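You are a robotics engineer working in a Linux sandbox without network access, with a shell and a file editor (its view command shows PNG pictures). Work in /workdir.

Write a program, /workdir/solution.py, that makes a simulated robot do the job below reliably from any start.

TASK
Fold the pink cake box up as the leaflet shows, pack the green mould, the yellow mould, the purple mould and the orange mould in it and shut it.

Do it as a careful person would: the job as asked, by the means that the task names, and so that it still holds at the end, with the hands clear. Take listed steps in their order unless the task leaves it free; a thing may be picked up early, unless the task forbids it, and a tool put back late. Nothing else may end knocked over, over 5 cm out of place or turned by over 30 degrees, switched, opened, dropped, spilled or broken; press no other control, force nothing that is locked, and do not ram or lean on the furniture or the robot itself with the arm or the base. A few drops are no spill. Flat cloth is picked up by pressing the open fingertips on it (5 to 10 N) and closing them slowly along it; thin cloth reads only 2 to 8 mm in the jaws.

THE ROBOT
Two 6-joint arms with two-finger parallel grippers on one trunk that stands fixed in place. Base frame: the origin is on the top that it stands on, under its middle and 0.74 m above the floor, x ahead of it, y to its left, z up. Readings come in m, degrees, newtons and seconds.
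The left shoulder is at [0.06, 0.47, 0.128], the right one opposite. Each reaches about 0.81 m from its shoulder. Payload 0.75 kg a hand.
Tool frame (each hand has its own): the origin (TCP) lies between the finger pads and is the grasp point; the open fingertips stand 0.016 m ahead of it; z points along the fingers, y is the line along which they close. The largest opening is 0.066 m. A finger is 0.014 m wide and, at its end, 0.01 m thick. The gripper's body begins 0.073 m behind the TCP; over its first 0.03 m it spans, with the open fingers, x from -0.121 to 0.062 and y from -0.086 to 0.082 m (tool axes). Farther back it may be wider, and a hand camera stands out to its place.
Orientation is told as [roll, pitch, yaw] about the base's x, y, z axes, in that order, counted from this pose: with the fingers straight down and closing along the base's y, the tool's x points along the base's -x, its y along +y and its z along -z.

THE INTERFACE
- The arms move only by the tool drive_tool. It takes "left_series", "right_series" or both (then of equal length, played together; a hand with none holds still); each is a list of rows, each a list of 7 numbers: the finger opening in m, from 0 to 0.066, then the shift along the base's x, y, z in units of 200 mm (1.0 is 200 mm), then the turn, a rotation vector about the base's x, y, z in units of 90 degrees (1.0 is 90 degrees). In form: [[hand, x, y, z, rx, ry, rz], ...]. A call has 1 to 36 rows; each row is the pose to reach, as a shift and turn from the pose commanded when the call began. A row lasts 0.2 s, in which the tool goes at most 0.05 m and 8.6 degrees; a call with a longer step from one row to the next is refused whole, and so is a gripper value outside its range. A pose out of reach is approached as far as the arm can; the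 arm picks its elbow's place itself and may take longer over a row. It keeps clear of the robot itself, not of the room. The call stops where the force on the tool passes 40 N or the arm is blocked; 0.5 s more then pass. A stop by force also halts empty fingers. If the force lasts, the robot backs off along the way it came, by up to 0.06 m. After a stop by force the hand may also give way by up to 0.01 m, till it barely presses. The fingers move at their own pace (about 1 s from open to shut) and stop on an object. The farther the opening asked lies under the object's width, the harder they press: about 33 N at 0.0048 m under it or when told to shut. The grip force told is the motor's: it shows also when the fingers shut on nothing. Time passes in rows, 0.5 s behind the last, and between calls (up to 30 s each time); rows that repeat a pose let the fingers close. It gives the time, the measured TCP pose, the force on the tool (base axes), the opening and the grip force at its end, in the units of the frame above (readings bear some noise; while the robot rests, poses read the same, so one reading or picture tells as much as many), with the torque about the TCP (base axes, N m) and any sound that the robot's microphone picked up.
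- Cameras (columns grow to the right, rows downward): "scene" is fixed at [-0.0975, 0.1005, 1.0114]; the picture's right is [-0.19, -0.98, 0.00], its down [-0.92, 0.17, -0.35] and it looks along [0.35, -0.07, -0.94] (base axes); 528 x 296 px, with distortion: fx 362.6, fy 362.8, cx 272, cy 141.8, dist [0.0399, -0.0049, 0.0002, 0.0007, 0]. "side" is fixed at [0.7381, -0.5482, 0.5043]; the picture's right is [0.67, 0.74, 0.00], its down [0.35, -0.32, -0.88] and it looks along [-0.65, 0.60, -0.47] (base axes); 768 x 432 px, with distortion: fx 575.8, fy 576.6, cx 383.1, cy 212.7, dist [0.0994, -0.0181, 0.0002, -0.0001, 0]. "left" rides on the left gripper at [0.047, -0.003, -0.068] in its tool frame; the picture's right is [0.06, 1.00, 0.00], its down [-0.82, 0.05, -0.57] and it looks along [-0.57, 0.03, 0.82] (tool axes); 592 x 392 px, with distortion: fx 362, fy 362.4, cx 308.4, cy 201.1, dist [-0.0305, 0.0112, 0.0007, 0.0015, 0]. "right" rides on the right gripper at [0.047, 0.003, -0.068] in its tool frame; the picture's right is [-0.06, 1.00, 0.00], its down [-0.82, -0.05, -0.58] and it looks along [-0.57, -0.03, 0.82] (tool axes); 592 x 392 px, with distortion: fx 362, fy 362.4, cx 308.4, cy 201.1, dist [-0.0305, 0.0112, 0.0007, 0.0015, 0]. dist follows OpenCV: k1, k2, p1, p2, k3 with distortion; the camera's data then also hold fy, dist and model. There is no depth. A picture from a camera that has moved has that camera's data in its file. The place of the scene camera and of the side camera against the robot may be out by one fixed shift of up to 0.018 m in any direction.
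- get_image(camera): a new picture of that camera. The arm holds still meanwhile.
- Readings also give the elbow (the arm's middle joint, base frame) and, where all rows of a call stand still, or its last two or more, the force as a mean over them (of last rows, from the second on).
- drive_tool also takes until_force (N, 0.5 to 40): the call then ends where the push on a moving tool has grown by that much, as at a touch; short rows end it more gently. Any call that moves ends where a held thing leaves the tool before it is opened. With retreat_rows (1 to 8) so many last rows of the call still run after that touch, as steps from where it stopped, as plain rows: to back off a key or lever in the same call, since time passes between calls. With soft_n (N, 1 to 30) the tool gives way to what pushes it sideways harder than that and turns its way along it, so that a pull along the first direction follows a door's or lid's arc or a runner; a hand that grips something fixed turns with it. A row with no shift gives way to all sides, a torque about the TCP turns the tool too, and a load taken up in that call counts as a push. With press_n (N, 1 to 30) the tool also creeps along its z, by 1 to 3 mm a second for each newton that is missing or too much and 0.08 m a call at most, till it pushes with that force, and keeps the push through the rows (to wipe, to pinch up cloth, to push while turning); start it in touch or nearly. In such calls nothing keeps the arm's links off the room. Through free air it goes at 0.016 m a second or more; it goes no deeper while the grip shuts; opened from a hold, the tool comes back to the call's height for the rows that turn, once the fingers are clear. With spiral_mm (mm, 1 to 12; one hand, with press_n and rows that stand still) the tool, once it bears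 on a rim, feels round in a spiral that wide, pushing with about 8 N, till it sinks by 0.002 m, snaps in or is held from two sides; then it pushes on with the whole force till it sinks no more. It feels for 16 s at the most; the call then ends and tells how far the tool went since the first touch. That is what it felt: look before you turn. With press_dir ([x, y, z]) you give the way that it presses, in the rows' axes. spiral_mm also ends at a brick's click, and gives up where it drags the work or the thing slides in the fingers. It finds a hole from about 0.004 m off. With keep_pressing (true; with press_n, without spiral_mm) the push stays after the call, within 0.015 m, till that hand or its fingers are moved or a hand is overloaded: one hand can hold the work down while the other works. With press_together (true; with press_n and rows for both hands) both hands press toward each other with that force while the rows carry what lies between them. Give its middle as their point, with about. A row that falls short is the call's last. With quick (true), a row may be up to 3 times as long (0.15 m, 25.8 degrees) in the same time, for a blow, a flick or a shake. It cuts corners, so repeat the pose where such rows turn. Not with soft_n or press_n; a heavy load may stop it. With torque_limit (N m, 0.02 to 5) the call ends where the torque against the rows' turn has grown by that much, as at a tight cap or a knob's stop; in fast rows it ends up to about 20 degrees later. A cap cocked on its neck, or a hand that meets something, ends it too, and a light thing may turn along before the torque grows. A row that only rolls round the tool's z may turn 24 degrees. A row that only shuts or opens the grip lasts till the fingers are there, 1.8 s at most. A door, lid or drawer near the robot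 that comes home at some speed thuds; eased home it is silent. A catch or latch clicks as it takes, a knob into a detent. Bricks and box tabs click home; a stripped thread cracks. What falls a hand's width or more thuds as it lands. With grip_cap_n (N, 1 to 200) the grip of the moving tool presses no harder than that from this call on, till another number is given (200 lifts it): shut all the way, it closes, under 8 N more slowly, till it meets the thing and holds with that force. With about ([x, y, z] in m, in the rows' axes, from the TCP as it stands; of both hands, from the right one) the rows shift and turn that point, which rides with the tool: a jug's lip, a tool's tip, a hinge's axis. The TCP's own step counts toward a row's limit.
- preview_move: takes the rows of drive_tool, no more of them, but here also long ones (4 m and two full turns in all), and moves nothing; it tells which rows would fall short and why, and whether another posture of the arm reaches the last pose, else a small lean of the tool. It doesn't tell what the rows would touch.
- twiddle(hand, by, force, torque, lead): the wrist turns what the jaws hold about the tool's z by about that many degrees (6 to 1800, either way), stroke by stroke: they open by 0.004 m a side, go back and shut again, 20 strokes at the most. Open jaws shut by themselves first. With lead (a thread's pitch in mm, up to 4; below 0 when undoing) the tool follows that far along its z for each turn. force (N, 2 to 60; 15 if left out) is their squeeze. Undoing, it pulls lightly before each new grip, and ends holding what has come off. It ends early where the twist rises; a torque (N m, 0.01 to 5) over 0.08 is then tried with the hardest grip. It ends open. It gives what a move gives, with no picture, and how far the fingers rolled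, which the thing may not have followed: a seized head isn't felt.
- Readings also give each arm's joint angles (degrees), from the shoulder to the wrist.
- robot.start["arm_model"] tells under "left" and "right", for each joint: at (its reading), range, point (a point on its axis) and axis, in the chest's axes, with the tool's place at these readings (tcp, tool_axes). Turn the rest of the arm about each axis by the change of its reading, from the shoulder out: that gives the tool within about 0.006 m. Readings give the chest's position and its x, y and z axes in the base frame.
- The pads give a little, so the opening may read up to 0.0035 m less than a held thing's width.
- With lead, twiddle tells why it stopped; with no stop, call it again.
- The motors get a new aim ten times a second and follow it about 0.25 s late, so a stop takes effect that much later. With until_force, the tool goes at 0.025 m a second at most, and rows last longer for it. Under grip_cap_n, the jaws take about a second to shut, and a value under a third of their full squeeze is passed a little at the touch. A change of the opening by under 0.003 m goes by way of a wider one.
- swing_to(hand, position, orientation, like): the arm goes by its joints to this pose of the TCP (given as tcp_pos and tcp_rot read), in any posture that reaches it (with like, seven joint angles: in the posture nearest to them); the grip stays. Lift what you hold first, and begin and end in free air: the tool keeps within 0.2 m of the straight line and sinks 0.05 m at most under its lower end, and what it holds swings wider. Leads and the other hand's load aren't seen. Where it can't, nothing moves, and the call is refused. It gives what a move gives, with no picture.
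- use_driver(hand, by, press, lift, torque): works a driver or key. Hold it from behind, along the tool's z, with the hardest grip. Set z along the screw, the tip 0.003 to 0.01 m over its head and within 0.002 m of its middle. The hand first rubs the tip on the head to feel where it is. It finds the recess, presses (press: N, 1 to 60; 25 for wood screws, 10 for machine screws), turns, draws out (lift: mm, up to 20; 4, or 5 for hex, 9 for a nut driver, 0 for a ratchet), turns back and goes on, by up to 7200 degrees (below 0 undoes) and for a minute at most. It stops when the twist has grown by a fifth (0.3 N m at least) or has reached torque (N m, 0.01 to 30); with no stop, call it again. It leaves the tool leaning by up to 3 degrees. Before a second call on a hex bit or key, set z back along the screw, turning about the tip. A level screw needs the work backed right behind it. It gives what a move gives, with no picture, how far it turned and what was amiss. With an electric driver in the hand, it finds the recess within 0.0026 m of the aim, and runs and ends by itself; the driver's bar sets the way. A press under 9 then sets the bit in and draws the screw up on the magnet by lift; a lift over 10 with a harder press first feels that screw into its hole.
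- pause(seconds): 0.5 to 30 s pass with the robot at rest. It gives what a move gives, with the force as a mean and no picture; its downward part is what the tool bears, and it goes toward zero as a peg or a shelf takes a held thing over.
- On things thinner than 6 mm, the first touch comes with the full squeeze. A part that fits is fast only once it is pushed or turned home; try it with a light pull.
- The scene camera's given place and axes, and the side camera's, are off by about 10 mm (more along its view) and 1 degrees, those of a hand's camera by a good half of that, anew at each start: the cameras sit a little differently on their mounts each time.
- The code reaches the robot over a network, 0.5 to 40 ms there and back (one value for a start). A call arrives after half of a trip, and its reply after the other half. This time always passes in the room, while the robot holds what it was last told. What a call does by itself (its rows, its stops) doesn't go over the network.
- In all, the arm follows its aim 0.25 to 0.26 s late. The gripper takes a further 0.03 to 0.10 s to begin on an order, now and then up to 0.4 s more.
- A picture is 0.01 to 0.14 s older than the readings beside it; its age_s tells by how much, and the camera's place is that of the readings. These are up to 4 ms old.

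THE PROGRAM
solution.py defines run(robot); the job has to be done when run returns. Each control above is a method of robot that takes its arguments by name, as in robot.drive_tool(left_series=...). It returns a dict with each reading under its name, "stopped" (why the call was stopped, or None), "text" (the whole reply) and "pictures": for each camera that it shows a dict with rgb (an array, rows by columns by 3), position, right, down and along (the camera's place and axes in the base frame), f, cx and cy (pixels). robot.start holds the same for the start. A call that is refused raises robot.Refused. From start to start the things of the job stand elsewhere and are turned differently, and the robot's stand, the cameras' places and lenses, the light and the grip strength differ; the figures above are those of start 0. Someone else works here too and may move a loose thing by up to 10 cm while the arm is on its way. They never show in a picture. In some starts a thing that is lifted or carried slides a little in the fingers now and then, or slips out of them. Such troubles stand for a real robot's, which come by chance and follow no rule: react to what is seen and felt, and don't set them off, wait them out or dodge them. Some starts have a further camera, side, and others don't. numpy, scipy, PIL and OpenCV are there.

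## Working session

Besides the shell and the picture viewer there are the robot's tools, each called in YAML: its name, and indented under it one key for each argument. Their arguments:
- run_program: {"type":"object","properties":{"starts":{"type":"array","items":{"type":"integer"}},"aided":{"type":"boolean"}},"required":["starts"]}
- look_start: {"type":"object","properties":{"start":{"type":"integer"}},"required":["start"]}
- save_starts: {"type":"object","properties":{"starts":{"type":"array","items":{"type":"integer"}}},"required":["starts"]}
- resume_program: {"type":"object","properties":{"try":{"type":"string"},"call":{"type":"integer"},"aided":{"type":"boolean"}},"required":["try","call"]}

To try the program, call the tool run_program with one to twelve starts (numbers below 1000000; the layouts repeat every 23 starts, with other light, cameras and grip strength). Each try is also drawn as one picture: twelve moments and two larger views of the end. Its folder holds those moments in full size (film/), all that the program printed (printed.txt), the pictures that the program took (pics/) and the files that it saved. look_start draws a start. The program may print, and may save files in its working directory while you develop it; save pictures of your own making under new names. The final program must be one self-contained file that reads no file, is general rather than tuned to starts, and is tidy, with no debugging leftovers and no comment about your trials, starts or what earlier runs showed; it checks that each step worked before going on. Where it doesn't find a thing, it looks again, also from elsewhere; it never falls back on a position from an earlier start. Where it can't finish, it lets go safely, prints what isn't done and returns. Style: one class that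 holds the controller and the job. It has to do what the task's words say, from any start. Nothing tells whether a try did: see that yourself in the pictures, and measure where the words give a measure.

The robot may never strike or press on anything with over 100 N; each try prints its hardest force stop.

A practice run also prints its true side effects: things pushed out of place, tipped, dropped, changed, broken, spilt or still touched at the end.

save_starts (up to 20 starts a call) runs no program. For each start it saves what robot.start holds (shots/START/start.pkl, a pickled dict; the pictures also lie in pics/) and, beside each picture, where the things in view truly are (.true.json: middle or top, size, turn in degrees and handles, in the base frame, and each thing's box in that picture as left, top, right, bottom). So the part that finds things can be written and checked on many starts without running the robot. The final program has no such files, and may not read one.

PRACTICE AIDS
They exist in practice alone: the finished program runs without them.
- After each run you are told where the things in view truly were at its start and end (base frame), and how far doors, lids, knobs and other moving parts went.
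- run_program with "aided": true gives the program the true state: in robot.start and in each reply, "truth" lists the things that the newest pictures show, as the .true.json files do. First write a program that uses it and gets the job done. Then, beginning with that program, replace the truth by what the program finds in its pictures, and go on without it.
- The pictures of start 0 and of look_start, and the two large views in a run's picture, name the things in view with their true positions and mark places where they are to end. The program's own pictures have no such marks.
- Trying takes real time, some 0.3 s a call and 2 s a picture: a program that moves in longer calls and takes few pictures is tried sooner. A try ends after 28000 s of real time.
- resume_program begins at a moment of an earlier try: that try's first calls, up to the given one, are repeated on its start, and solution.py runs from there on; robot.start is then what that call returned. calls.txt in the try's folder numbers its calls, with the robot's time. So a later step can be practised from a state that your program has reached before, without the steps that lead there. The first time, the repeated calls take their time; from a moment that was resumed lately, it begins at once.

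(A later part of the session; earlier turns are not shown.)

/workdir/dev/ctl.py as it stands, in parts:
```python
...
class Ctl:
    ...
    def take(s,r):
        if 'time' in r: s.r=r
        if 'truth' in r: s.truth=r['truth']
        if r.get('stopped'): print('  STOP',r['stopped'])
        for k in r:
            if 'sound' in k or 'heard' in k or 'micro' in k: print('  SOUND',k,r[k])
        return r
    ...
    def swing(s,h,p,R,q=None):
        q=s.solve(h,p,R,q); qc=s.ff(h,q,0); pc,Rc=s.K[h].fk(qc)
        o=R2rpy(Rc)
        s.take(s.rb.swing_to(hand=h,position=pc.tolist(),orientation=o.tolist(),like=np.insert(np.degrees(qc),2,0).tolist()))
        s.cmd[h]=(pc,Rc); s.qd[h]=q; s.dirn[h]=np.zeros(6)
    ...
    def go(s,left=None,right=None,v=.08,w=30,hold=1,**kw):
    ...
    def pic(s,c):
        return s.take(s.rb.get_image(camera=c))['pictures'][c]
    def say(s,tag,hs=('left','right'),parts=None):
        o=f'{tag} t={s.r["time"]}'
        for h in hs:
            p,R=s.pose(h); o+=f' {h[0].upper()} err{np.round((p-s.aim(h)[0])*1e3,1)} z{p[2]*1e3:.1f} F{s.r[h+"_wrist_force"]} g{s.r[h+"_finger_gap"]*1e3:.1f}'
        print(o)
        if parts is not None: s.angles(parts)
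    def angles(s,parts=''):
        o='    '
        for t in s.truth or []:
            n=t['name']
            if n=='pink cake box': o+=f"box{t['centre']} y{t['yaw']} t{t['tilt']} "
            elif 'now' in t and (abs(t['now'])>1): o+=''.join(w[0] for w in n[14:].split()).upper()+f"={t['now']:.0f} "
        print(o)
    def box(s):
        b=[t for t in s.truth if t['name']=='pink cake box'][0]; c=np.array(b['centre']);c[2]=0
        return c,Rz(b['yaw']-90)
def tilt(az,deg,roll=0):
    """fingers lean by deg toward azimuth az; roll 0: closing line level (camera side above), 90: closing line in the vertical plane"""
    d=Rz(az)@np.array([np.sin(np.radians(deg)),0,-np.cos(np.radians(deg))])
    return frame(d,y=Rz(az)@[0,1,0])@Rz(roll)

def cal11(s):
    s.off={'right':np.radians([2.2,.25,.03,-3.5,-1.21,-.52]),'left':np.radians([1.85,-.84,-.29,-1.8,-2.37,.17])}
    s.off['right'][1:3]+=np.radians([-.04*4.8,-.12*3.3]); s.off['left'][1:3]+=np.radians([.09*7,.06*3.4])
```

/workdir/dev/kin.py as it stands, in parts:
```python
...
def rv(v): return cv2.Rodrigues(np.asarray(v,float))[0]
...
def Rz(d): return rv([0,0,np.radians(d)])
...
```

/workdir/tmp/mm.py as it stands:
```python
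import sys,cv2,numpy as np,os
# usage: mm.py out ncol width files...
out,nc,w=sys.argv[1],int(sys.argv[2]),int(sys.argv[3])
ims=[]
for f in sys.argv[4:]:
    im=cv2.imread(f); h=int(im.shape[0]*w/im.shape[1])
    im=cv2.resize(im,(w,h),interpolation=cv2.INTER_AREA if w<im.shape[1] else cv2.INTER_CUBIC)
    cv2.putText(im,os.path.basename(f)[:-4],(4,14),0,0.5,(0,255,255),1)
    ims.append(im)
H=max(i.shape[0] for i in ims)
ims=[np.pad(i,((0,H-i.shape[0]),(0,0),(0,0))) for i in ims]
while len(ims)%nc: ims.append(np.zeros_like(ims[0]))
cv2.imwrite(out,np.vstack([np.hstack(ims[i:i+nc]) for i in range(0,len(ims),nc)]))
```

run_program:
  starts: [11]
  aided: true

```text
start 11: the program ran to its end; ended at 193 s after 101 calls; force stops 0; side effects: cake box is still touched; picture: runs/014_start11/film.png
truly, at the start (base frame, m): pink cake box middle [0.222, -0.118, 0.002], turned 89.0 degrees; mould middle [0.07, 0.339, 0.02], turned -129.0 degrees; pink cake box inside top [0.218, -0.118, 0.003], turned 89.0 degrees; mould middle [0.017, 0.274, 0.02], turned -122.0 degrees; mould middle [0.135, 0.286, 0.02], turned -115.0 degrees; mould middle [0.083, 0.221, 0.02], turned -108.0 degrees; pink cake box left inner wall middle [0.218, -0.317, 0.002], turned to 0.0 degrees (shut 90.0, open 0.0); pink cake box left front ear middle [0.3, -0.248, 0.002], turned to -0.0 degrees (shut 90.0, open 0.0); pink cake box left wall top middle [0.218, -0.286, 0.002], turned to 0.0 degrees (shut 90.0, open 0.0); pink cake box left outer wall middle [0.219, -0.255, 0.002], turned to -0.0 degrees (shut 90.0, open 0.0); small white board middle [0.076, 0.28, 0.005], turned -129.0 degrees; pink cake box right inner wall middle [0.226, 0.08, 0.002], turned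 to 0.0 degrees (shut 90.0, open 0.0); pink cake box left back ear middle [0.139, -0.245, 0.002], turned to 0.0 degrees (shut 90.0, open 0.0); pink cake box right wall top middle [0.225, 0.05, 0.002], turned to 0.0 degrees (shut 90.0, open 0.0); pink cake box front wall middle [0.304, -0.12, 0.002], turned to -0.0 degrees (shut 90.0, open 0.0); pink cake box right front ear middle [0.305, 0.009, 0.002], turned to -0.0 degrees (shut 90.0, open 0.0)
truly, at the end (base frame, m): pink cake box middle [0.273, -0.127, 0.002], turned 87.0 degrees; mould middle [0.07, 0.339, 0.02], turned -129.0 degrees; pink cake box inside top [0.269, -0.127, 0.003], turned 87.0 degrees; mould middle [0.017, 0.274, 0.02], turned -122.0 degrees; mould middle [0.135, 0.286, 0.02], turned -115.0 degrees; mould middle [0.083, 0.221, 0.02], turned -108.0 degrees; pink cake box back wall middle [0.191, -0.123, 0.002], turned to 0.1 degrees (shut 90.0, open 0.0); pink cake box front wall middle [0.341, -0.131, 0.026], turned to 61.1 degrees (shut 90.0, open 0.0); pink cake box right outer wall middle [0.281, 0.009, 0.002], turned to 0.1 degrees (shut 90.0, open 0.0); pink cake box left front ear middle [0.333, -0.259, 0.025], turned to -0.0 degrees (shut 90.0, open 0.0); pink cake box right back ear middle [0.2, 0.005, 0.002], turned to 0.0 degrees (shut 90.0, open 0.0); pink cake box right front ear middle [0.347, -0.003, 0.025], turned to -0.0 degrees (shut 90.0, open 0.0); pink cake box right wall top middle [0.282, 0.04, 0.002], turned to -0.0 degrees (shut 90.0, open 0.0); pink cake box lid middle [0.111, -0.119, 0.002], turned to -0.1 degrees (shut 90.0, open 0.0); pink cake box right inner wall middle [0.284, 0.071, 0.002], turned to -0.0 degrees (shut 90.0, open 0.0); pink cake box left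 outer wall middle [0.266, -0.264, 0.002], turned to 0.1 degrees (shut 90.0, open 0.0)
truly, parts that move: pink cake box left inner wall turns from 90 (shut) to 0 (open) degrees: 0 at the start, 0 to 0 on the way, 0 at the end; pink cake box left front ear turns from 90 (shut) to 0 (open) degrees: -0 at the start, -0 to -0 on the way, -0 at the end; pink cake box left wall top turns from 90 (shut) to 0 (open) degrees: 0 at the start, 0 to 0 on the way, -0 at the end; pink cake box left outer wall turns from 90 (shut) to 0 (open) degrees: -0 at the start, -0 to 0.2 on the way, 0.1 at the end; pink cake box right inner wall turns from 90 (shut) to 0 (open) degrees: 0 at the start, 0 to 0 on the way, -0 at the end; pink cake box left back ear turns from 90 (shut) to 0 (open) degrees: 0 at the start, 0 to 0 on the way, 0 at the end; pink cake box right wall top turns from 90 (shut) to 0 (open) degrees: 0 at the start, 0 to 0 on the way, -0 at the end; pink cake box front wall turns from 90 (shut) to 0 (open) degrees: -0 at the start, -0 to 113.9 on the way, 61.1 at the end
6 R err[ 3.  -1.2 -0.8] z8.7 F[-5.6, -3.1, 1.8] g0.0
    box[0.273, -0.127, 0.002] y88.0 t0 FW=26 
    box[0.273, -0.127, 0.002] y88.0 t0 FW=26 
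arc30 t=84.0 R err[ 2.  -2.9 -1.9] z11.5 F[12.9, 7.3, -4.1] g0.0
    box[0.273, -0.127, 0.002] y88.0 t0 FW=29 
arc45 t=86.8 R err[ 3.2 -3.6 -3.6] z20.4 F[13.6, 6.2, -6.3] g0.0
    box[0.273, -0.127, 0.002] y88.0 t0 FW=39 
arc60 t=89.6 R err[ 3.4 -4.  -4.3] z28.8 F[15.2, 7.8, -4.8] g0.0
    box[0.273, -0.127, 0.002] y87.0 t0 FW=50 
arc75 t=92.4 R err[ 6.8 -5.5 -5.2] z34.7 F[17.3, 6.6, -6.5] g0.0
    box[0.273, -0.128, 0.002] y87.0 t0 FW=60 
arc90 t=95.2 R err[ 9.3 -7.3 -2.8] z41.1 F[14.7, 6.2, -4.1] g0.0
    box[0.273, -0.128, 0.002] y87.0 t0 FW=73 
off t=97.9 R err[ 1.3 -1.5 -0.6] z23.4 F[-8.7, -6.1, 0.5] g0.0
    box[0.273, -0.128, 0.002] y87.0 t0 FW=42 
    box[0.273, -0.128, 0.002] y87.0 t0 FW=41 
arc45 t=109.4 R err[ 2.7 -1.3 -0.8] z23.2 F[-4.8, -3.0, 1.1] g0.0
    box[0.273, -0.128, 0.002] y87.0 t0 FW=41 
arc60 t=112.2 R err[ 2.6 -2.7 -2.4] z30.7 F[13.8, 7.8, -4.0] g0.0
    box[0.273, -0.128, 0.002] y87.0 t0 FW=52 
arc75 t=114.9 R err[ 5.8 -4.2 -3.4] z36.5 F[15.4, 7.0, -3.7] g0.0
    box[0.273, -0.128, 0.002] y87.0 t0 FW=62 
arc90 t=117.7 R err[ 8.4 -6.5 -2.9] z41.1 F[15.0, 5.9, -3.6] g0.0
    box[0.273, -0.128, 0.002] y87.0 t0 FW=74 
arc105 t=120.5 R err[ 7.7 -6.7 -1.6] z43.5 F[14.2, 5.8, -3.7] g0.0
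    box[0.273, -0.128, 0.002] y87.0 t0 FW=91 
arc110 t=121.4 R err[ 8.2 -6.5 -1.2] z43.6 F[14.3, 5.6, -3.3] g0.0
    box[0.273, -0.128, 0.002] y87.0 t0 FW=94 
off t=124.2 R err[ 1.3 -2.  -0.6] z35.1 F[-10.8, -6.5, -0.1] g0.0
    box[0.273, -0.128, 0.002] y87.0 t0 FW=59 
    box[0.273, -0.128, 0.002] y87.0 t0 FW=57 
arc75 t=137.5 R err[ 4.1 -2.9 -2.3] z37.6 F[13.4, 6.5, -3.8] g0.0
    box[0.273, -0.128, 0.002] y87.0 t0 FW=65 
arc90 t=140.3 R err[ 5.7 -4.1 -2.1] z41.9 F[14.2, 6.6, -3.7] g0.0
    box[0.273, -0.128, 0.002] y87.0 t0 FW=78 
arc105 t=143.1 R err[ 8.  -4.7 -1.8] z43.3 F[14.4, 5.6, -2.0] g0.0
    box[0.273, -0.128, 0.002] y87.0 t0 FW=90 
arc120 t=145.9 R err[ 8.7 -4.8 -0.6] z42.5 F[14.4, 5.8, -1.6] g0.0
    box[0.273, -0.128, 0.002] y87.0 t0 FW=104 
arc130 t=147.7 R err[ 8.4 -4.7 -0.2] z40.0 F[13.1, 5.1, -1.3] g0.0
    box[0.273, -0.128, 0.002] y87.0 t0 FW=114 
off t=150.5 R err[ 2.1 -2.3 -0.8] z42.1 F[-9.7, -5.8, 0.3] g0.0
    box[0.273, -0.128, 0.002] y87.0 t0 FW=78 
    box[0.273, -0.128, 0.002] y87.0 t0 FW=77 
    box[0.273, -0.128, 0.002] y87.0 t0 FW=61 
    box[0.273, -0.127, 0.002] y87.0 t0 FW=61
```

```bash
cd /workdir; head -42 runs/014_start11/printed.txt | sed 's/box\[.*t0//' | paste -sd' ' | sed 's/ \(arc\|off\)/\n\1/g' | tr -s ' '; python3 tmp/mm.py tmp/v.png 2 768 $(ls runs/014_start11/pics/*side.png | sed -n '3p;8p')
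```

```text
press t=5.7 L err[-0.8 0.7 0.3] z7.3 F[1.9, -7.0, 11.8] g0.0 drag t=8.8 L err[-14.6 -4. 0.7] z7.7 F[-4.6, 1.0, 16.2] g0.0 [ 30. 49. 46. 23. 116. -144.] under t=15.3 R err[ 1.6 -0.9 -1. ] z-23.0 F[14.8, 7.3, -4.8] g0.0 
arc0 t=16.5 R err[ 2.1 -1.7 -5.6] z-15.6 F[14.9, 8.4, -8.7] g0.0 FW=9 
arc15 t=19.3 R err[ 3.3 -1.4 -6.2] z-4.4 F[6.2, 2.4, -10.5] g0.0 FW=16 
arc20 t=20.2 R err[ 3.6 -1.8 -6. ] z-0.3 F[5.6, 1.0, -10.0] g0.0 FW=19 
off t=21.9 R err[ 3.9 -2.6 -1.1] z-11.1 F[4.1, 0.3, 2.4] g0.0 FW=11 FW=11 
arc0 t=33.4 R err[ 2.9 -3.2 -2.8] z-12.8 F[2.0, -1.1, 0.2] g0.0 FW=11 
arc15 t=36.1 R err[ 2.5 -2.7 -5.1] z-3.3 F[3.1, 1.2, -9.0] g0.0 FW=18 
arc30 t=38.9 R err[ 3.9 -3.8 -5.1] z8.2 F[16.5, 8.3, -7.8] g0.0 FW=26 
arc45 t=41.7 R err[ 4.7 -5.8 -5.3] z18.8 F[13.9, 6.6, -7.6] g0.0 FW=36 
off t=44.5 R err[ 3.8 -3.6 -1.2] z-11.2 F[2.3, -0.2, 3.3] g0.0 FW=16 FW=16 
arc0 t=55.9 R err[ 2.1 -3.6 -3.2] z-13.2 F[-0.8, -0.7, 3.2] g0.0 FW=16 
arc15 t=58.7 R err[ 3. -2.6 -1. ] z0.8 F[1.2, -0.5, -6.1] g0.0 FW=19 
arc30 t=61.5 R err[ 4.6 -2.9 -1.8] z11.5 F[16.3, 7.5, -5.2] g0.0 FW=27 
arc45 t=64.2 R err[ 4.4 -4.6 -3.8] z20.2 F[16.6, 8.8, -6.4] g0.0 FW=38 
arc60 t=67.0 R err[ 4.7 -4.7 -5.1] z28.0 F[16.3, 7.4, -7.1] g0.0 FW=48 
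arc70 t=68.9 R err[ 6.5 -4.8 -5.8] z32.1 F[13.8, 6.2, -6.9] g0.0 FW=55 
off t=71.6 R err[ 3. -1.2 -0.8] z8.7 F[-5.6, -3.1, 1.8] g0.0 FW=26 FW=26 
arc30 t=84.0 R err[ 2. -2.9 -1.9] z11.5 F[12.9, 7.3, -4.1] g0.0
```

View /workdir/tmp/v.png

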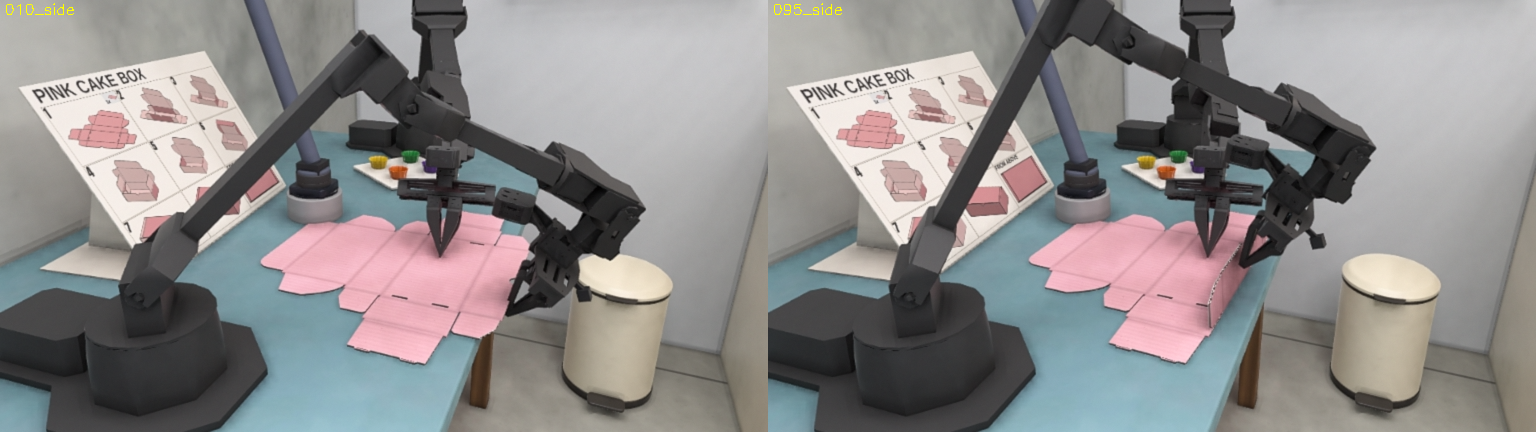

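```bash
cd /workdir/dev; cat >> ctl.py <<'E'
def ang(s,name):
    for t in s.truth:
        if t['name']=='pink cake box '+name: return t['now']
E
cat > exp3.py <<'E'
def run(robot):
    s=Ctl(robot); cal11(s)
    c,B=s.box(); W=lambda x,y,z:c+B@np.array([x,y,z])/1000
    # squeeze lift of the front wall
    R=B@tilt(90,0,0); Y=0
    def hand(a,g,xi=51,zi=3):
        Rr=rv(B@[0,-np.radians(a),0])@R
        u=B@np.array([np.cos(np.radians(a)),0,np.sin(np.radians(a))])
        return W(xi,Y+25,zi)+u*g/2+np.array([0,0,.010*max(0,np.sin(np.radians(a)))]),Rr,g
    s.swing('right',hand(-2.5,.066)[0]+[0,0,.06],R)
    p,Rr,g=hand(-2.5,.066,49)
    s.go(right=[(p+[0,0,.015],Rr,g)]); s.go(right=[(p,Rr,g),(p,Rr,g,[0,0,-18])],v=.03); s.say('on',['right'],'')
    F=[0,0,-18]
    s.go(right=[(p,Rr,.055,F)],hold=5,grip_cap_n=12); s.say('squeeze',['right'],''); print(s.r['right_finger_force'])
    for a in(2,6,10,15,20):
        p,Rr,g=hand(a,s.r['right_finger_gap'],49)
        s.go(right=[(p,Rr,.05,F)]); s.say(f'rot{a}',['right'],'')
    s.pic('side')
    for a,g in((20,.05),(15,.04),(10,.03),(5,.02),(0,.01),(0,.003)):
        p,Rr,_=hand(a,g,51)
        s.go(right=[(p,Rr,g-.003,F)],hold=2); s.say(f'close{g}',['right'],'')
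    s.pic('side')
    s.go(right=[(p,Rr,.066,F)],hold=4,grip_cap_n=200); s.go(right=[(p+[0,0,.08],Rr,.066)]); s.angles()
    if ang(s,'front wall')<20: return
    c,B=s.box()
    RL=tilt(-80,35,0)
    s.swing('left',W(-35,40,80),RL); s.go(left=[(W(-35,40,30),RL,0)])
    s.go(left=[(W(-35,40,7),RL,0),(None,None,None,[0,0,-18])],v=.04)
    RR=tilt(150,20,0); Y=-50
    s.go(right=[(W(120,Y,80),RR,0),(W(120,Y,15),RR,0)])
    def arc(a,r=46): return W(54+r*np.cos(np.radians(a))+8*np.sin(np.radians(a)),Y,r*np.sin(np.radians(a))-6*np.cos(np.radians(a))+2)
    for top in(100,120,135,150,165,180,195):
        s.go(right=[(arc(a),RR,0) for a in range(30,top+1,5)],v=.06); a1=ang(s,'front wall'); s.say('top',['right'])
        s.go(right=[(arc(a),RR,0) for a in range(top,29,-5)],v=.1); a2=ang(s,'front wall')
        s.take(robot.pause(seconds=10)); print(top,a1,a2,ang(s,'front wall'))
    s.pic('side')
E
cat kin.py ctl.py exp3.py > ../solution.py
```

```text
(no output)
```

run_program:
  starts: [11]
  aided: true

```text
start 11: the program ran to its end; ended at 26 s after 19 calls; force stops 0; side effects: none; picture: runs/015_start11/film.png
truly, at the start (base frame, m): pink cake box middle [0.222, -0.118, 0.002], turned 89.0 degrees; mould middle [0.07, 0.339, 0.02], turned -129.0 degrees; pink cake box inside top [0.218, -0.118, 0.003], turned 89.0 degrees; mould middle [0.017, 0.274, 0.02], turned -122.0 degrees; mould middle [0.135, 0.286, 0.02], turned -115.0 degrees; mould middle [0.083, 0.221, 0.02], turned -108.0 degrees; pink cake box left inner wall middle [0.218, -0.317, 0.002], turned to 0.0 degrees (shut 90.0, open 0.0); pink cake box left front ear middle [0.3, -0.248, 0.002], turned to -0.0 degrees (shut 90.0, open 0.0); pink cake box left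 wall top middle [0.218, -0.286, 0.002], turned to 0.0 degrees (shut 90.0, open 0.0); pink cake box left outer wall middle [0.219, -0.255, 0.002], turned to -0.0 degrees (shut 90.0, open 0.0); small white board middle [0.076, 0.28, 0.005], turned -129.0 degrees; pink cake box right inner wall middle [0.226, 0.08, 0.002], turned to 0.0 degrees (shut 90.0, open 0.0); pink cake box left back ear middle [0.139, -0.245, 0.002], turned to 0.0 degrees (shut 90.0, open 0.0); pink cake box right wall top middle [0.225, 0.05, 0.002], turned to 0.0 degrees (shut 90.0, open 0.0); pink cake box front wall middle [0.304, -0.12, 0.002], turned to -0.0 degrees (shut 90.0, open 0.0); pink cake box right front ear middle [0.305, 0.009, 0.002], turned to -0.0 degrees (shut 90.0, open 0.0)
truly, at the end (base frame, m): pink cake box middle [0.196, -0.121, 0.002], turned 88.0 degrees; mould middle [0.07, 0.339, 0.02], turned -129.0 degrees; pink cake box inside top [0.192, -0.12, 0.003], turned 88.0 degrees; mould middle [0.017, 0.274, 0.02], turned -122.0 degrees; mould middle [0.135, 0.286, 0.02], turned -115.0 degrees; mould middle [0.083, 0.221, 0.02], turned -108.0 degrees; pink cake box front wall middle [0.278, -0.123, 0.002], turned to 0.2 degrees (shut 90.0, open 0.0); pink cake box right front ear middle [0.28, 0.006, 0.002], turned to 0.2 degrees (shut 90.0, open 0.0); pink cake box right outer wall middle [0.2, 0.016, 0.002], turned to 0.3 degrees (shut 90.0, open 0.0); pink cake box left front ear middle [0.273, -0.251, 0.002], turned to 0.0 degrees (shut 90.0, open 0.0); pink cake box right wall top middle [0.201, 0.047, 0.002], turned to -0.1 degrees (shut 90.0, open 0.0); pink cake box back wall middle [0.114, -0.118, 0.002], turned to -0.0 degrees (shut 90.0, open 0.0);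 pink cake box left outer wall middle [0.192, -0.257, 0.002], turned to -0.0 degrees (shut 90.0, open 0.0); pink cake box right inner wall middle [0.202, 0.078, 0.002], turned to -0.0 degrees (shut 90.0, open 0.0); pink cake box right back ear middle [0.119, 0.01, 0.002], turned to 0.1 degrees (shut 90.0, open 0.0); pink cake box left wall top middle [0.191, -0.288, 0.002], turned to 0.0 degrees (shut 90.0, open 0.0)
truly, parts that move: pink cake box left inner wall turns from 90 (shut) to 0 (open) degrees: 0 at the start, 0 to 0 on the way, 0 at the end; pink cake box left front ear turns from 90 (shut) to 0 (open) degrees: -0 at the start, -0 to -0 on the way, 0 at the end; pink cake box left wall top turns from 90 (shut) to 0 (open) degrees: 0 at the start, 0 to 0 on the way, 0 at the end; pink cake box left outer wall turns from 90 (shut) to 0 (open) degrees: -0 at the start, -0 to 0.3 on the way, -0 at the end; pink cake box right inner wall turns from 90 (shut) to 0 (open) degrees: 0 at the start, 0 to 0 on the way, -0 at the end; pink cake box left back ear turns from 90 (shut) to 0 (open) degrees: 0 at the start, 0 to 0 on the way, 0 at the end; pink cake box right wall top turns from 90 (shut) to 0 (open) degrees: 0 at the start, -0.1 to 0 on the way, -0.1 at the end; pink cake box front wall turns from 90 (shut) to 0 (open) degrees: -0 at the start, -0 to 4.9 on the way, 0.2 at the end
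on t=5.3 R err[-0.  -0.8  0.5] z2.1 F[-3.3, -2.5, 22.0] g65.4
    box[0.222, -0.118, 0.002] y89.0 t0 
squeeze t=8.3 R err[ 1.1 -0.5  0.5] z2.1 F[0.3, 0.6, 24.2] g57.4
    box[0.225, -0.118, 0.002] y89.0 t0 
8.6
rot2 t=9.3 R err[ 4.4 -1.8  0.4] z4.8 F[7.4, 5.8, 11.8] g55.8
    box[0.224, -0.118, 0.002] y88.0 t0 FW=5 
rot6 t=10.3 R err[ 3.1 -3.  -0.7] z6.3 F[7.9, 7.2, 10.9] g51.1
    box[0.222, -0.119, 0.002] y88.0 t0 
rot10 t=11.2 R err[ 3.5 -3.3 -0.7] z8.4 F[7.2, 6.9, 11.7] g49.0
    box[0.221, -0.119, 0.002] y88.0 t0 
rot15 t=12.1 R err[ 4.4 -3.7 -0.9] z11.1 F[6.6, 4.6, 10.6] g48.7
    box[0.221, -0.119, 0.002] y88.0 t0 
rot20 t=13.0 R err[ 4.  -3.8 -1.1] z13.7 F[7.5, 5.3, 10.8] g48.8
    box[0.221, -0.119, 0.002] y88.0 t0 
close0.05 t=14.2 R err[-0.4 -3.2 -2.3] z12.7 F[-3.4, -6.0, 15.4] g46.8
    box[0.22, -0.119, 0.002] y88.0 t0 
close0.04 t=15.3 R err[-0.3 -3.  -1.9] z8.8 F[-3.1, -4.5, 17.7] g36.6
    box[0.22, -0.119, 0.002] y88.0 t0 
close0.03 t=17.0 R err[ 0.1 -3.1 -1.3] z6.1 F[-3.8, -5.9, 20.2] g27.0
    box[0.22, -0.119, 0.002] y88.0 t0 
close0.02 t=18.1 R err[ 0.3 -2.9 -0.5] z4.2 F[-4.2, -7.0, 19.1] g17.5
    box[0.22, -0.119, 0.002] y88.0 t0 
close0.01 t=19.3 R err[ 1.3 -2.7  0.3] z3.3 F[-5.3, -8.4, 19.2] g8.6
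    box[0.22, -0.119, 0.002] y88.0 t0 
close0.003 t=20.4 R err[ 4.9 -2.9  0.4] z3.4 F[6.9, 6.7, 12.3] g0.0
    box[0.22, -0.119, 0.002] y88.0 t0 
    box[0.196, -0.121, 0.002] y88.0 t0
```

```bash
cd /workdir/dev; cat > exp3.py <<'E'
def run(robot):
    s=Ctl(robot); cal11(s)
    c,B=s.box(); W=lambda x,y,z:c+B@np.array([x,y,z])/1000
    RL=tilt(-80,35,0)
    s.swing('left',W(-30,20,80),RL); s.go(left=[(W(-30,20,30),RL,0)])
    s.go(left=[(W(-30,20,7),RL,0),(None,None,None,[0,0,-8])],v=.04)
    s.go(left=[(W(45,20,7),RL,0,[3,0,-8]),(None,None,None,[0,0,-14])],v=.04); s.say('drag',['left'],'')
    c,B=s.box()
    s.go(left=[(None,None,None),(W(-35,40,30),RL,0),(W(-35,40,7),RL,0),(None,None,None,[0,0,-16])],v=.06)
    RR=tilt(180,35,0); Y=-50
    s.swing('right',W(140,Y,80),RR)
    s.go(right=[(W(135,Y,-22),RR,0),(W(100,Y,-22),RR,0)],v=.05)
    def arc(a,r=44): return W(54+r*np.cos(np.radians(a))+8*np.sin(np.radians(a)),Y,r*np.sin(np.radians(a))-10*np.cos(np.radians(a)))
    RRa=lambda a: tilt(180,np.interp(a,[0,80,130],[35,35,5]),0)
    for top in(20,45,70,90,110,130,150,165,180,195):
        s.go(right=[(arc(a),RRa(a),0) for a in range(-15,top+1,5)],v=.06); a1=ang(s,'front wall'); s.say('top',['right'])
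        s.go(right=[(arc(a),RRa(a),0) for a in range(top,-16,-5)],v=.1); a2=ang(s,'front wall')
        s.take(robot.pause(seconds=10)); print('  ',top,a1,a2,ang(s,'front wall'))
    s.pic('side')
    s.go(right=[(W(150,Y,-10),RR,0),(W(150,-100,100),RR,0)])
    c,B=s.box()
    RR=B@tilt(90,0,0)@Rz(180)
    s.swing('right',W(0,-245,100),RR); s.go(right=[(W(0,-243,15),RR,0)]); s.go(right=[(W(0,-243,0.5),RR,0)],v=.03); s.say('down',['right'])
    s.pic('scene')
    s.go(right=[(W(0,-236,0),RR,0,[0,5,-1])],v=.03); s.say('in',['right'],'')
    for a in(2,5,10,20,30,45):
        r=118; f=5*max(0,1-a/60); ca,sa=np.cos(np.radians(a)),np.sin(np.radians(a))
        s.go(right=[(W(0,-118-r*ca,r*sa),RR,0,[0,f*ca,-f*sa])],v=.03); s.say(f'arc{a}',['right'],'')
    s.pic('side')
E
cat kin.py ctl.py exp3.py > ../solution.py
```

```text
(no output)
```

run_program:
  starts: [11]
  aided: true

```text
start 11: the program ran to its end; ended at 272 s after 57 calls; force stops 1, the hardest at 49 N; side effects: cake box is still touched; picture: runs/016_start11/film.png
truly, at the start (base frame, m): pink cake box middle [0.222, -0.118, 0.002], turned 89.0 degrees; mould middle [0.07, 0.339, 0.02], turned -129.0 degrees; pink cake box inside top [0.218, -0.118, 0.003], turned 89.0 degrees; mould middle [0.017, 0.274, 0.02], turned -122.0 degrees; mould middle [0.135, 0.286, 0.02], turned -115.0 degrees; mould middle [0.083, 0.221, 0.02], turned -108.0 degrees; pink cake box left inner wall middle [0.218, -0.317, 0.002], turned to 0.0 degrees (shut 90.0, open 0.0); pink cake box left front ear middle [0.3, -0.248, 0.002], turned to -0.0 degrees (shut 90.0, open 0.0); pink cake box left wall top middle [0.218, -0.286, 0.002], turned to 0.0 degrees (shut 90.0, open 0.0); pink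 cake box left outer wall middle [0.219, -0.255, 0.002], turned to -0.0 degrees (shut 90.0, open 0.0); small white board middle [0.076, 0.28, 0.005], turned -129.0 degrees; pink cake box right inner wall middle [0.226, 0.08, 0.002], turned to 0.0 degrees (shut 90.0, open 0.0); pink cake box left back ear middle [0.139, -0.245, 0.002], turned to 0.0 degrees (shut 90.0, open 0.0); pink cake box right wall top middle [0.225, 0.05, 0.002], turned to 0.0 degrees (shut 90.0, open 0.0); pink cake box front wall middle [0.304, -0.12, 0.002], turned to -0.0 degrees (shut 90.0, open 0.0); pink cake box right front ear middle [0.305, 0.009, 0.002], turned to -0.0 degrees (shut 90.0, open 0.0)
truly, at the end (base frame, m): pink cake box middle [0.254, -0.134, 0.002], turned 78.0 degrees; mould middle [0.07, 0.339, 0.02], turned -129.0 degrees; pink cake box inside top [0.25, -0.133, 0.003], turned 78.0 degrees; mould middle [0.017, 0.274, 0.02], turned -122.0 degrees; mould middle [0.135, 0.286, 0.02], turned -115.0 degrees; mould middle [0.083, 0.221, 0.02], turned -108.0 degrees; pink cake box back wall middle [0.174, -0.117, 0.002], turned to 0.0 degrees (shut 90.0, open 0.0); pink cake box right back ear middle [0.201, 0.008, 0.002], turned to 0.3 degrees (shut 90.0, open 0.0); pink cake box right outer wall middle [0.282, 0.0, 0.002], turned to 0.3 degrees (shut 90.0, open 0.0); pink cake box left inner wall middle [0.214, -0.329, 0.002], turned to -0.0 degrees (shut 90.0, open 0.0); pink cake box left wall top middle [0.22, -0.299, 0.002], turned to -0.0 degrees (shut 90.0, open 0.0); pink cake box left outer wall middle [0.227, -0.268, 0.002], turned to 0.1 degrees (shut 90.0, open 0.0); pink cake box right wall top middle [0.288, 0.03, 0.002], turned to -0.1 degrees (shut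 90.0, open 0.0); pink cake box lid middle [0.095, -0.101, 0.002], turned to 0.1 degrees (shut 90.0, open 0.0); pink cake box front wall middle [0.334, -0.151, 0.004], turned to 4.2 degrees (shut 90.0, open 0.0); pink cake box right lid wing middle [0.118, 0.014, 0.002], turned to 0.0 degrees (shut 90.0, open 0.0)
truly, parts that move: pink cake box left inner wall turns from 90 (shut) to 0 (open) degrees: 0 at the start, 0 to 0 on the way, -0 at the end; pink cake box left front ear turns from 90 (shut) to 0 (open) degrees: -0 at the start, -0.1 to -0 on the way, -0.1 at the end; pink cake box left wall top turns from 90 (shut) to 0 (open) degrees: 0 at the start, 0 to 0 on the way, -0 at the end; pink cake box left outer wall turns from 90 (shut) to 0 (open) degrees: -0 at the start, -0 to 1.5 on the way, 0.1 at the end; pink cake box right inner wall turns from 90 (shut) to 0 (open) degrees: 0 at the start, 0 to 0 on the way, -0 at the end; pink cake box left back ear turns from 90 (shut) to 0 (open) degrees: 0 at the start, 0 to 0 on the way, 0 at the end; pink cake box right wall top turns from 90 (shut) to 0 (open) degrees: 0 at the start, -0.1 to 0 on the way, -0.1 at the end; pink cake box front wall turns from 90 (shut) to 0 (open) degrees: -0 at the start, -0 to 18.6 on the way, 4.2 at the end
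drag t=8.7 L err[-15.   -3.3   0.6] z7.6 F[-4.1, 0.7, 16.2] g0.0
    box[0.272, -0.126, 0.002] y89.0 t0 
top t=20.9 R err[ 3.4 -2.8 -3.6] z2.0 F[4.8, 0.8, -9.7] g0.0
   20 9.0 2.7 2.2
top t=37.1 R err[ 5.9 -5.3 -4.3] z19.7 F[15.4, 5.4, -7.1] g0.0
   45 11.9 0.1 0.1
top t=55.4 R err[ 12.5 -10.2  -4.2] z33.8 F[18.3, 4.6, -6.6] g0.0
   70 14.5 1.3 1.3
top t=75.5 R err[ 17.6 -15.7  -3.2] z40.8 F[18.4, 0.9, -3.3] g0.0
   90 18.6 4.1 4.1
top t=97.2 R err[ 0.5 -0.  -0.5] z44.2 F[9.4, 6.4, -0.8] g0.0
   110 4.1 4.1 4.1
top t=120.6 R err[ 0.  -0.4 -0.3] z39.8 F[7.5, 6.4, -1.1] g0.0
   130 4.2 4.2 4.2
top t=145.6 R err[-0.5 -0.8  0.5] z31.2 F[7.6, 6.5, -2.0] g0.0
   150 4.2 4.2 4.2
top t=172.6 R err[-0.3 -0.6 -0.8] z20.2 F[1.5, -0.1, 3.0] g0.0
   165 4.2 4.2 4.2
top t=201.1 R err[-0.9 -0.5 -1.2] z8.8 F[2.2, 0.8, 2.8] g0.0
   180 4.2 4.2 4.2
top t=230.9 R err[-0.5  0.1  5.8] z4.0 F[-3.8, -6.8, 17.2] g0.0
   195 4.2 4.2 4.2
down t=262.2 R err[-1.  -0.5  0.6] z1.1 F[-1.8, 0.1, 16.6] g0.0
  STOP stopped in row 3 (right hand): the force on the tool passed its limit at 49 N (the readings are from after the stop); the commanded pose is now the measured one
in t=263.3 R err[0. 0. 0.] z1.6 F[-1.5, 1.2, 0.1] g0.0
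    box[0.254, -0.134, 0.002] y78.0 t0 FW=4 
arc2 t=264.4 R err[5.2 6.9 2.2] z6.4 F[-1.5, -2.0, 0.7] g0.0
    box[0.254, -0.134, 0.002] y78.0 t0 
arc5 t=265.6 R err[4.5 7.3 3.1] z13.4 F[-0.4, -1.2, -3.9] g0.0
    box[0.254, -0.134, 0.002] y78.0 t0 
arc10 t=266.7 R err[4.1 6.8 2.3] z22.8 F[1.1, -1.8, -5.3] g0.0
    box[0.254, -0.134, 0.002] y78.0 t0 
arc20 t=268.2 R err[2.1 4.7 2.8] z43.1 F[0.1, -2.7, -5.3] g0.0
    box[0.254, -0.134, 0.002] y78.0 t0 FW=4 
arc30 t=269.8 R err[3.1 4.4 2.8] z61.8 F[0.0, -3.0, -5.5] g0.0
    box[0.254, -0.134, 0.002] y78.0 t0 FW=4 
arc45 t=271.7 R err[1.8 2.4 0.7] z84.1 F[-2.9, -4.5, -2.9] g0.0
    box[0.254, -0.134, 0.002] y78.0 t0 FW=4
```

```bash
cd /workdir/dev; cat > exp3.py <<'E'
def run(robot):
    s=Ctl(robot); cal11(s)
    c,B=s.box(); W=lambda x,y,z:c+B@np.array([x,y,z])/1000
    RL=tilt(-80,35,0)
    s.swing('left',W(-30,20,80),RL); s.go(left=[(W(-30,20,30),RL,0)])
    s.go(left=[(W(-30,20,7),RL,0),(None,None,None,[0,0,-8])],v=.04)
    s.go(left=[(W(45,20,7),RL,0,[3,0,-8]),(None,None,None,[0,0,-14])],v=.04); s.say('drag',['left'],'')
    c,B=s.box()
    s.go(left=[(None,None,None),(W(-35,40,30),RL,0),(W(-35,40,7),RL,0),(None,None,None,[0,0,-18])],v=.06)
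    Y=-40
    def wp(p,t=50,g=.05):
        R=B@tilt(180,t,-90); return (p+R[:,1]*np.sign(R[2,1])*g/2,R,g)
    s.swing('right',*wp(W(140,Y,60))[:2]); print(np.degrees(s.qd['right']).round())
    s.go(right=[wp(W(135,Y,-12)),wp(W(100,Y,-12))],v=.05); s.pic('side')
    def arc(a,r=44):
        o=np.interp(a,[0,90,180],[2,4,10])
        return wp(W(54+r*np.cos(np.radians(a))+o*np.sin(np.radians(a)),Y,1.5+r*np.sin(np.radians(a))-o*np.cos(np.radians(a))),np.interp(a,[0,90,180],[50,50,15]),np.interp(a,[0,60,100],[.05,.05,.01]))
    for top in(20,45,70,90,110,130,150,165,180,195):
        a0=-15 if top<100 else 20
        s.go(right=[arc(a) for a in range(a0,top+1,5)],v=.08); a1=ang(s,'front wall'); s.say('top',['right'])
        if top in(90,165): s.pic('side')
        s.go(right=[arc(a) for a in range(top,a0-1,-5)],v=.1); a2=ang(s,'front wall')
        s.take(robot.pause(seconds=10)); print('  ',top,a1,a2,ang(s,'front wall'))
    s.pic('side')
E
cat kin.py ctl.py exp3.py > ../solution.py
```

```text
(no output)
```

run_program:
  starts: [11]
  aided: true

```text
start 11: the program ran to its end; ended at 232 s after 43 calls; force stops 0; side effects: cake box is still touched; picture: runs/017_start11/film.png
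truly, at the start (base frame, m): pink cake box middle [0.222, -0.118, 0.002], turned 89.0 degrees; mould middle [0.07, 0.339, 0.02], turned -129.0 degrees; pink cake box inside top [0.218, -0.118, 0.003], turned 89.0 degrees; mould middle [0.017, 0.274, 0.02], turned -122.0 degrees; mould middle [0.135, 0.286, 0.02], turned -115.0 degrees; mould middle [0.083, 0.221, 0.02], turned -108.0 degrees; pink cake box left inner wall middle [0.218, -0.317, 0.002], turned to 0.0 degrees (shut 90.0, open 0.0); pink cake box left front ear middle [0.3, -0.248, 0.002], turned to -0.0 degrees (shut 90.0, open 0.0); pink cake box left wall top middle [0.218, -0.286, 0.002], turned to 0.0 degrees (shut 90.0, open 0.0); pink cake box left outer wall middle [0.219, -0.255, 0.002], turned to -0.0 degrees (shut 90.0, open 0.0); small white board middle [0.076, 0.28, 0.005], turned -129.0 degrees; pink cake box right inner wall middle [0.226, 0.08, 0.002], turned to 0.0 degrees (shut 90.0, open 0.0); pink cake box left back ear middle [0.139, -0.245, 0.002], turned to 0.0 degrees (shut 90.0, open 0.0); pink cake box right wall top middle [0.225, 0.05, 0.002], turned to 0.0 degrees (shut 90.0, open 0.0); pink cake box front wall middle [0.304, -0.12, 0.002], turned to -0.0 degrees (shut 90.0, open 0.0); pink cake box right front ear middle [0.305, 0.009, 0.002], turned to -0.0 degrees (shut 90.0, open 0.0)
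truly, at the end (base frame, m): pink cake box middle [0.259, -0.132, 0.002], turned 80.0 degrees; mould middle [0.07, 0.339, 0.02], turned -129.0 degrees; pink cake box inside top [0.255, -0.131, 0.003], turned 80.0 degrees; mould middle [0.017, 0.274, 0.02], turned -122.0 degrees; mould middle [0.135, 0.286, 0.02], turned -115.0 degrees; mould middle [0.083, 0.221, 0.02], turned -108.0 degrees; pink cake box front wall middle [0.339, -0.145, 0.01], turned to 16.9 degrees (shut 90.0, open 0.0); pink cake box back wall middle [0.178, -0.118, 0.002], turned to 0.1 degrees (shut 90.0, open 0.0); pink cake box right back ear middle [0.201, 0.008, 0.002], turned to 0.3 degrees (shut 90.0, open 0.0); pink cake box right outer wall middle [0.282, 0.003, 0.002], turned to 0.5 degrees (shut 90.0, open 0.0); pink cake box left front ear middle [0.316, -0.272, 0.009], turned to -0.0 degrees (shut 90.0, open 0.0); pink cake box right wall top middle [0.287, 0.033, 0.002], turned to -0.0 degrees (shut 90.0, open 0.0); pink cake box lid middle [0.099, -0.105, 0.002], turned to -0.1 degrees (shut 90.0, open 0.0); pink cake box right lid wing middle [0.118, 0.011, 0.002], turned to 0.1 degrees (shut 90.0, open 0.0); pink cake box right front ear middle [0.359, -0.019, 0.009], turned to -0.0 degrees (shut 90.0, open 0.0); pink cake box right inner wall middle [0.292, 0.064, 0.002], turned to -0.0 degrees (shut 90.0, open 0.0)
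truly, parts that move: pink cake box left inner wall turns from 90 (shut) to 0 (open) degrees: 0 at the start, 0 to 0 on the way, 0 at the end; pink cake box left front ear turns from 90 (shut) to 0 (open) degrees: -0 at the start, -0 to -0 on the way, -0 at the end; pink cake box left wall top turns from 90 (shut) to 0 (open) degrees: 0 at the start, 0 to 0 on the way, -0 at the end; pink cake box left outer wall turns from 90 (shut) to 0 (open) degrees: -0 at the start, -0 to 1.5 on the way, 0.4 at the end; pink cake box right inner wall turns from 90 (shut) to 0 (open) degrees: 0 at the start, 0 to 0 on the way, -0 at the end; pink cake box left back ear turns from 90 (shut) to 0 (open) degrees: 0 at the start, 0 to 0 on the way, 0 at the end; pink cake box right wall top turns from 90 (shut) to 0 (open) degrees: 0 at the start, 0 to 0 on the way, -0 at the end; pink cake box front wall turns from 90 (shut) to 0 (open) degrees: -0 at the start, -0 to 40.9 on the way, 16.9 at the end
drag t=8.8 L err[-14.   -3.    0.6] z7.6 F[-6.3, 5.5, 16.7] g0.0
    box[0.274, -0.125, 0.002] y89.0 t0 
  unreachable right [ 0.409 -0.167  0.089] 0.013 [ 31.  58.  36.  31. 125. 132.]
[ 29.  58.  36.  34. 126. 132.]
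top t=20.1 R err[ 0.8 -2.  -4.6] z28.8 F[13.3, 7.4, -7.0] g50.6
   20 9.6 1.2 1.2
top t=36.3 R err[ 4.3 -3.3 -6.8] z42.8 F[16.5, 7.9, -7.5] g50.6
   45 12.3 1.3 1.3
top t=54.6 R err[ 9.5 -8.9 -6.1] z50.9 F[18.4, 6.3, -5.6] g41.4
   70 16.2 3.5 3.5
top t=74.7 R err[ 0.1  0.5 -1.4] z51.7 F[12.6, 7.8, -2.6] g20.3
   90 3.5 0.6 0.6
top t=95.2 R err[11.3 -9.3 -4.5] z43.6 F[16.8, 4.0, -4.2] g11.1
   110 40.9 17.0 17.0
top t=115.8 R err[ 0.1 -1.   0. ] z42.3 F[9.5, 7.1, -2.4] g10.2
   130 17.0 17.0 16.9
top t=137.9 R err[ 0.2 -1.6 -1.1] z31.6 F[9.3, 6.1, -2.9] g9.3
   150 16.9 16.9 16.9
top t=161.5 R err[-1.1 -0.4 -1.2] z22.1 F[8.1, 5.6, -3.0] g9.7
   165 16.9 16.9 16.9
top t=186.2 R err[-0.4 -0.7  0.1] z12.9 F[7.9, 5.8, -2.4] g10.0
   180 16.9 16.9 16.9
top t=212.7 R err[ 0.4 -0.8  5. ] z6.0 F[1.6, -3.1, 15.6] g9.0
   195 16.9 16.9 16.9
```

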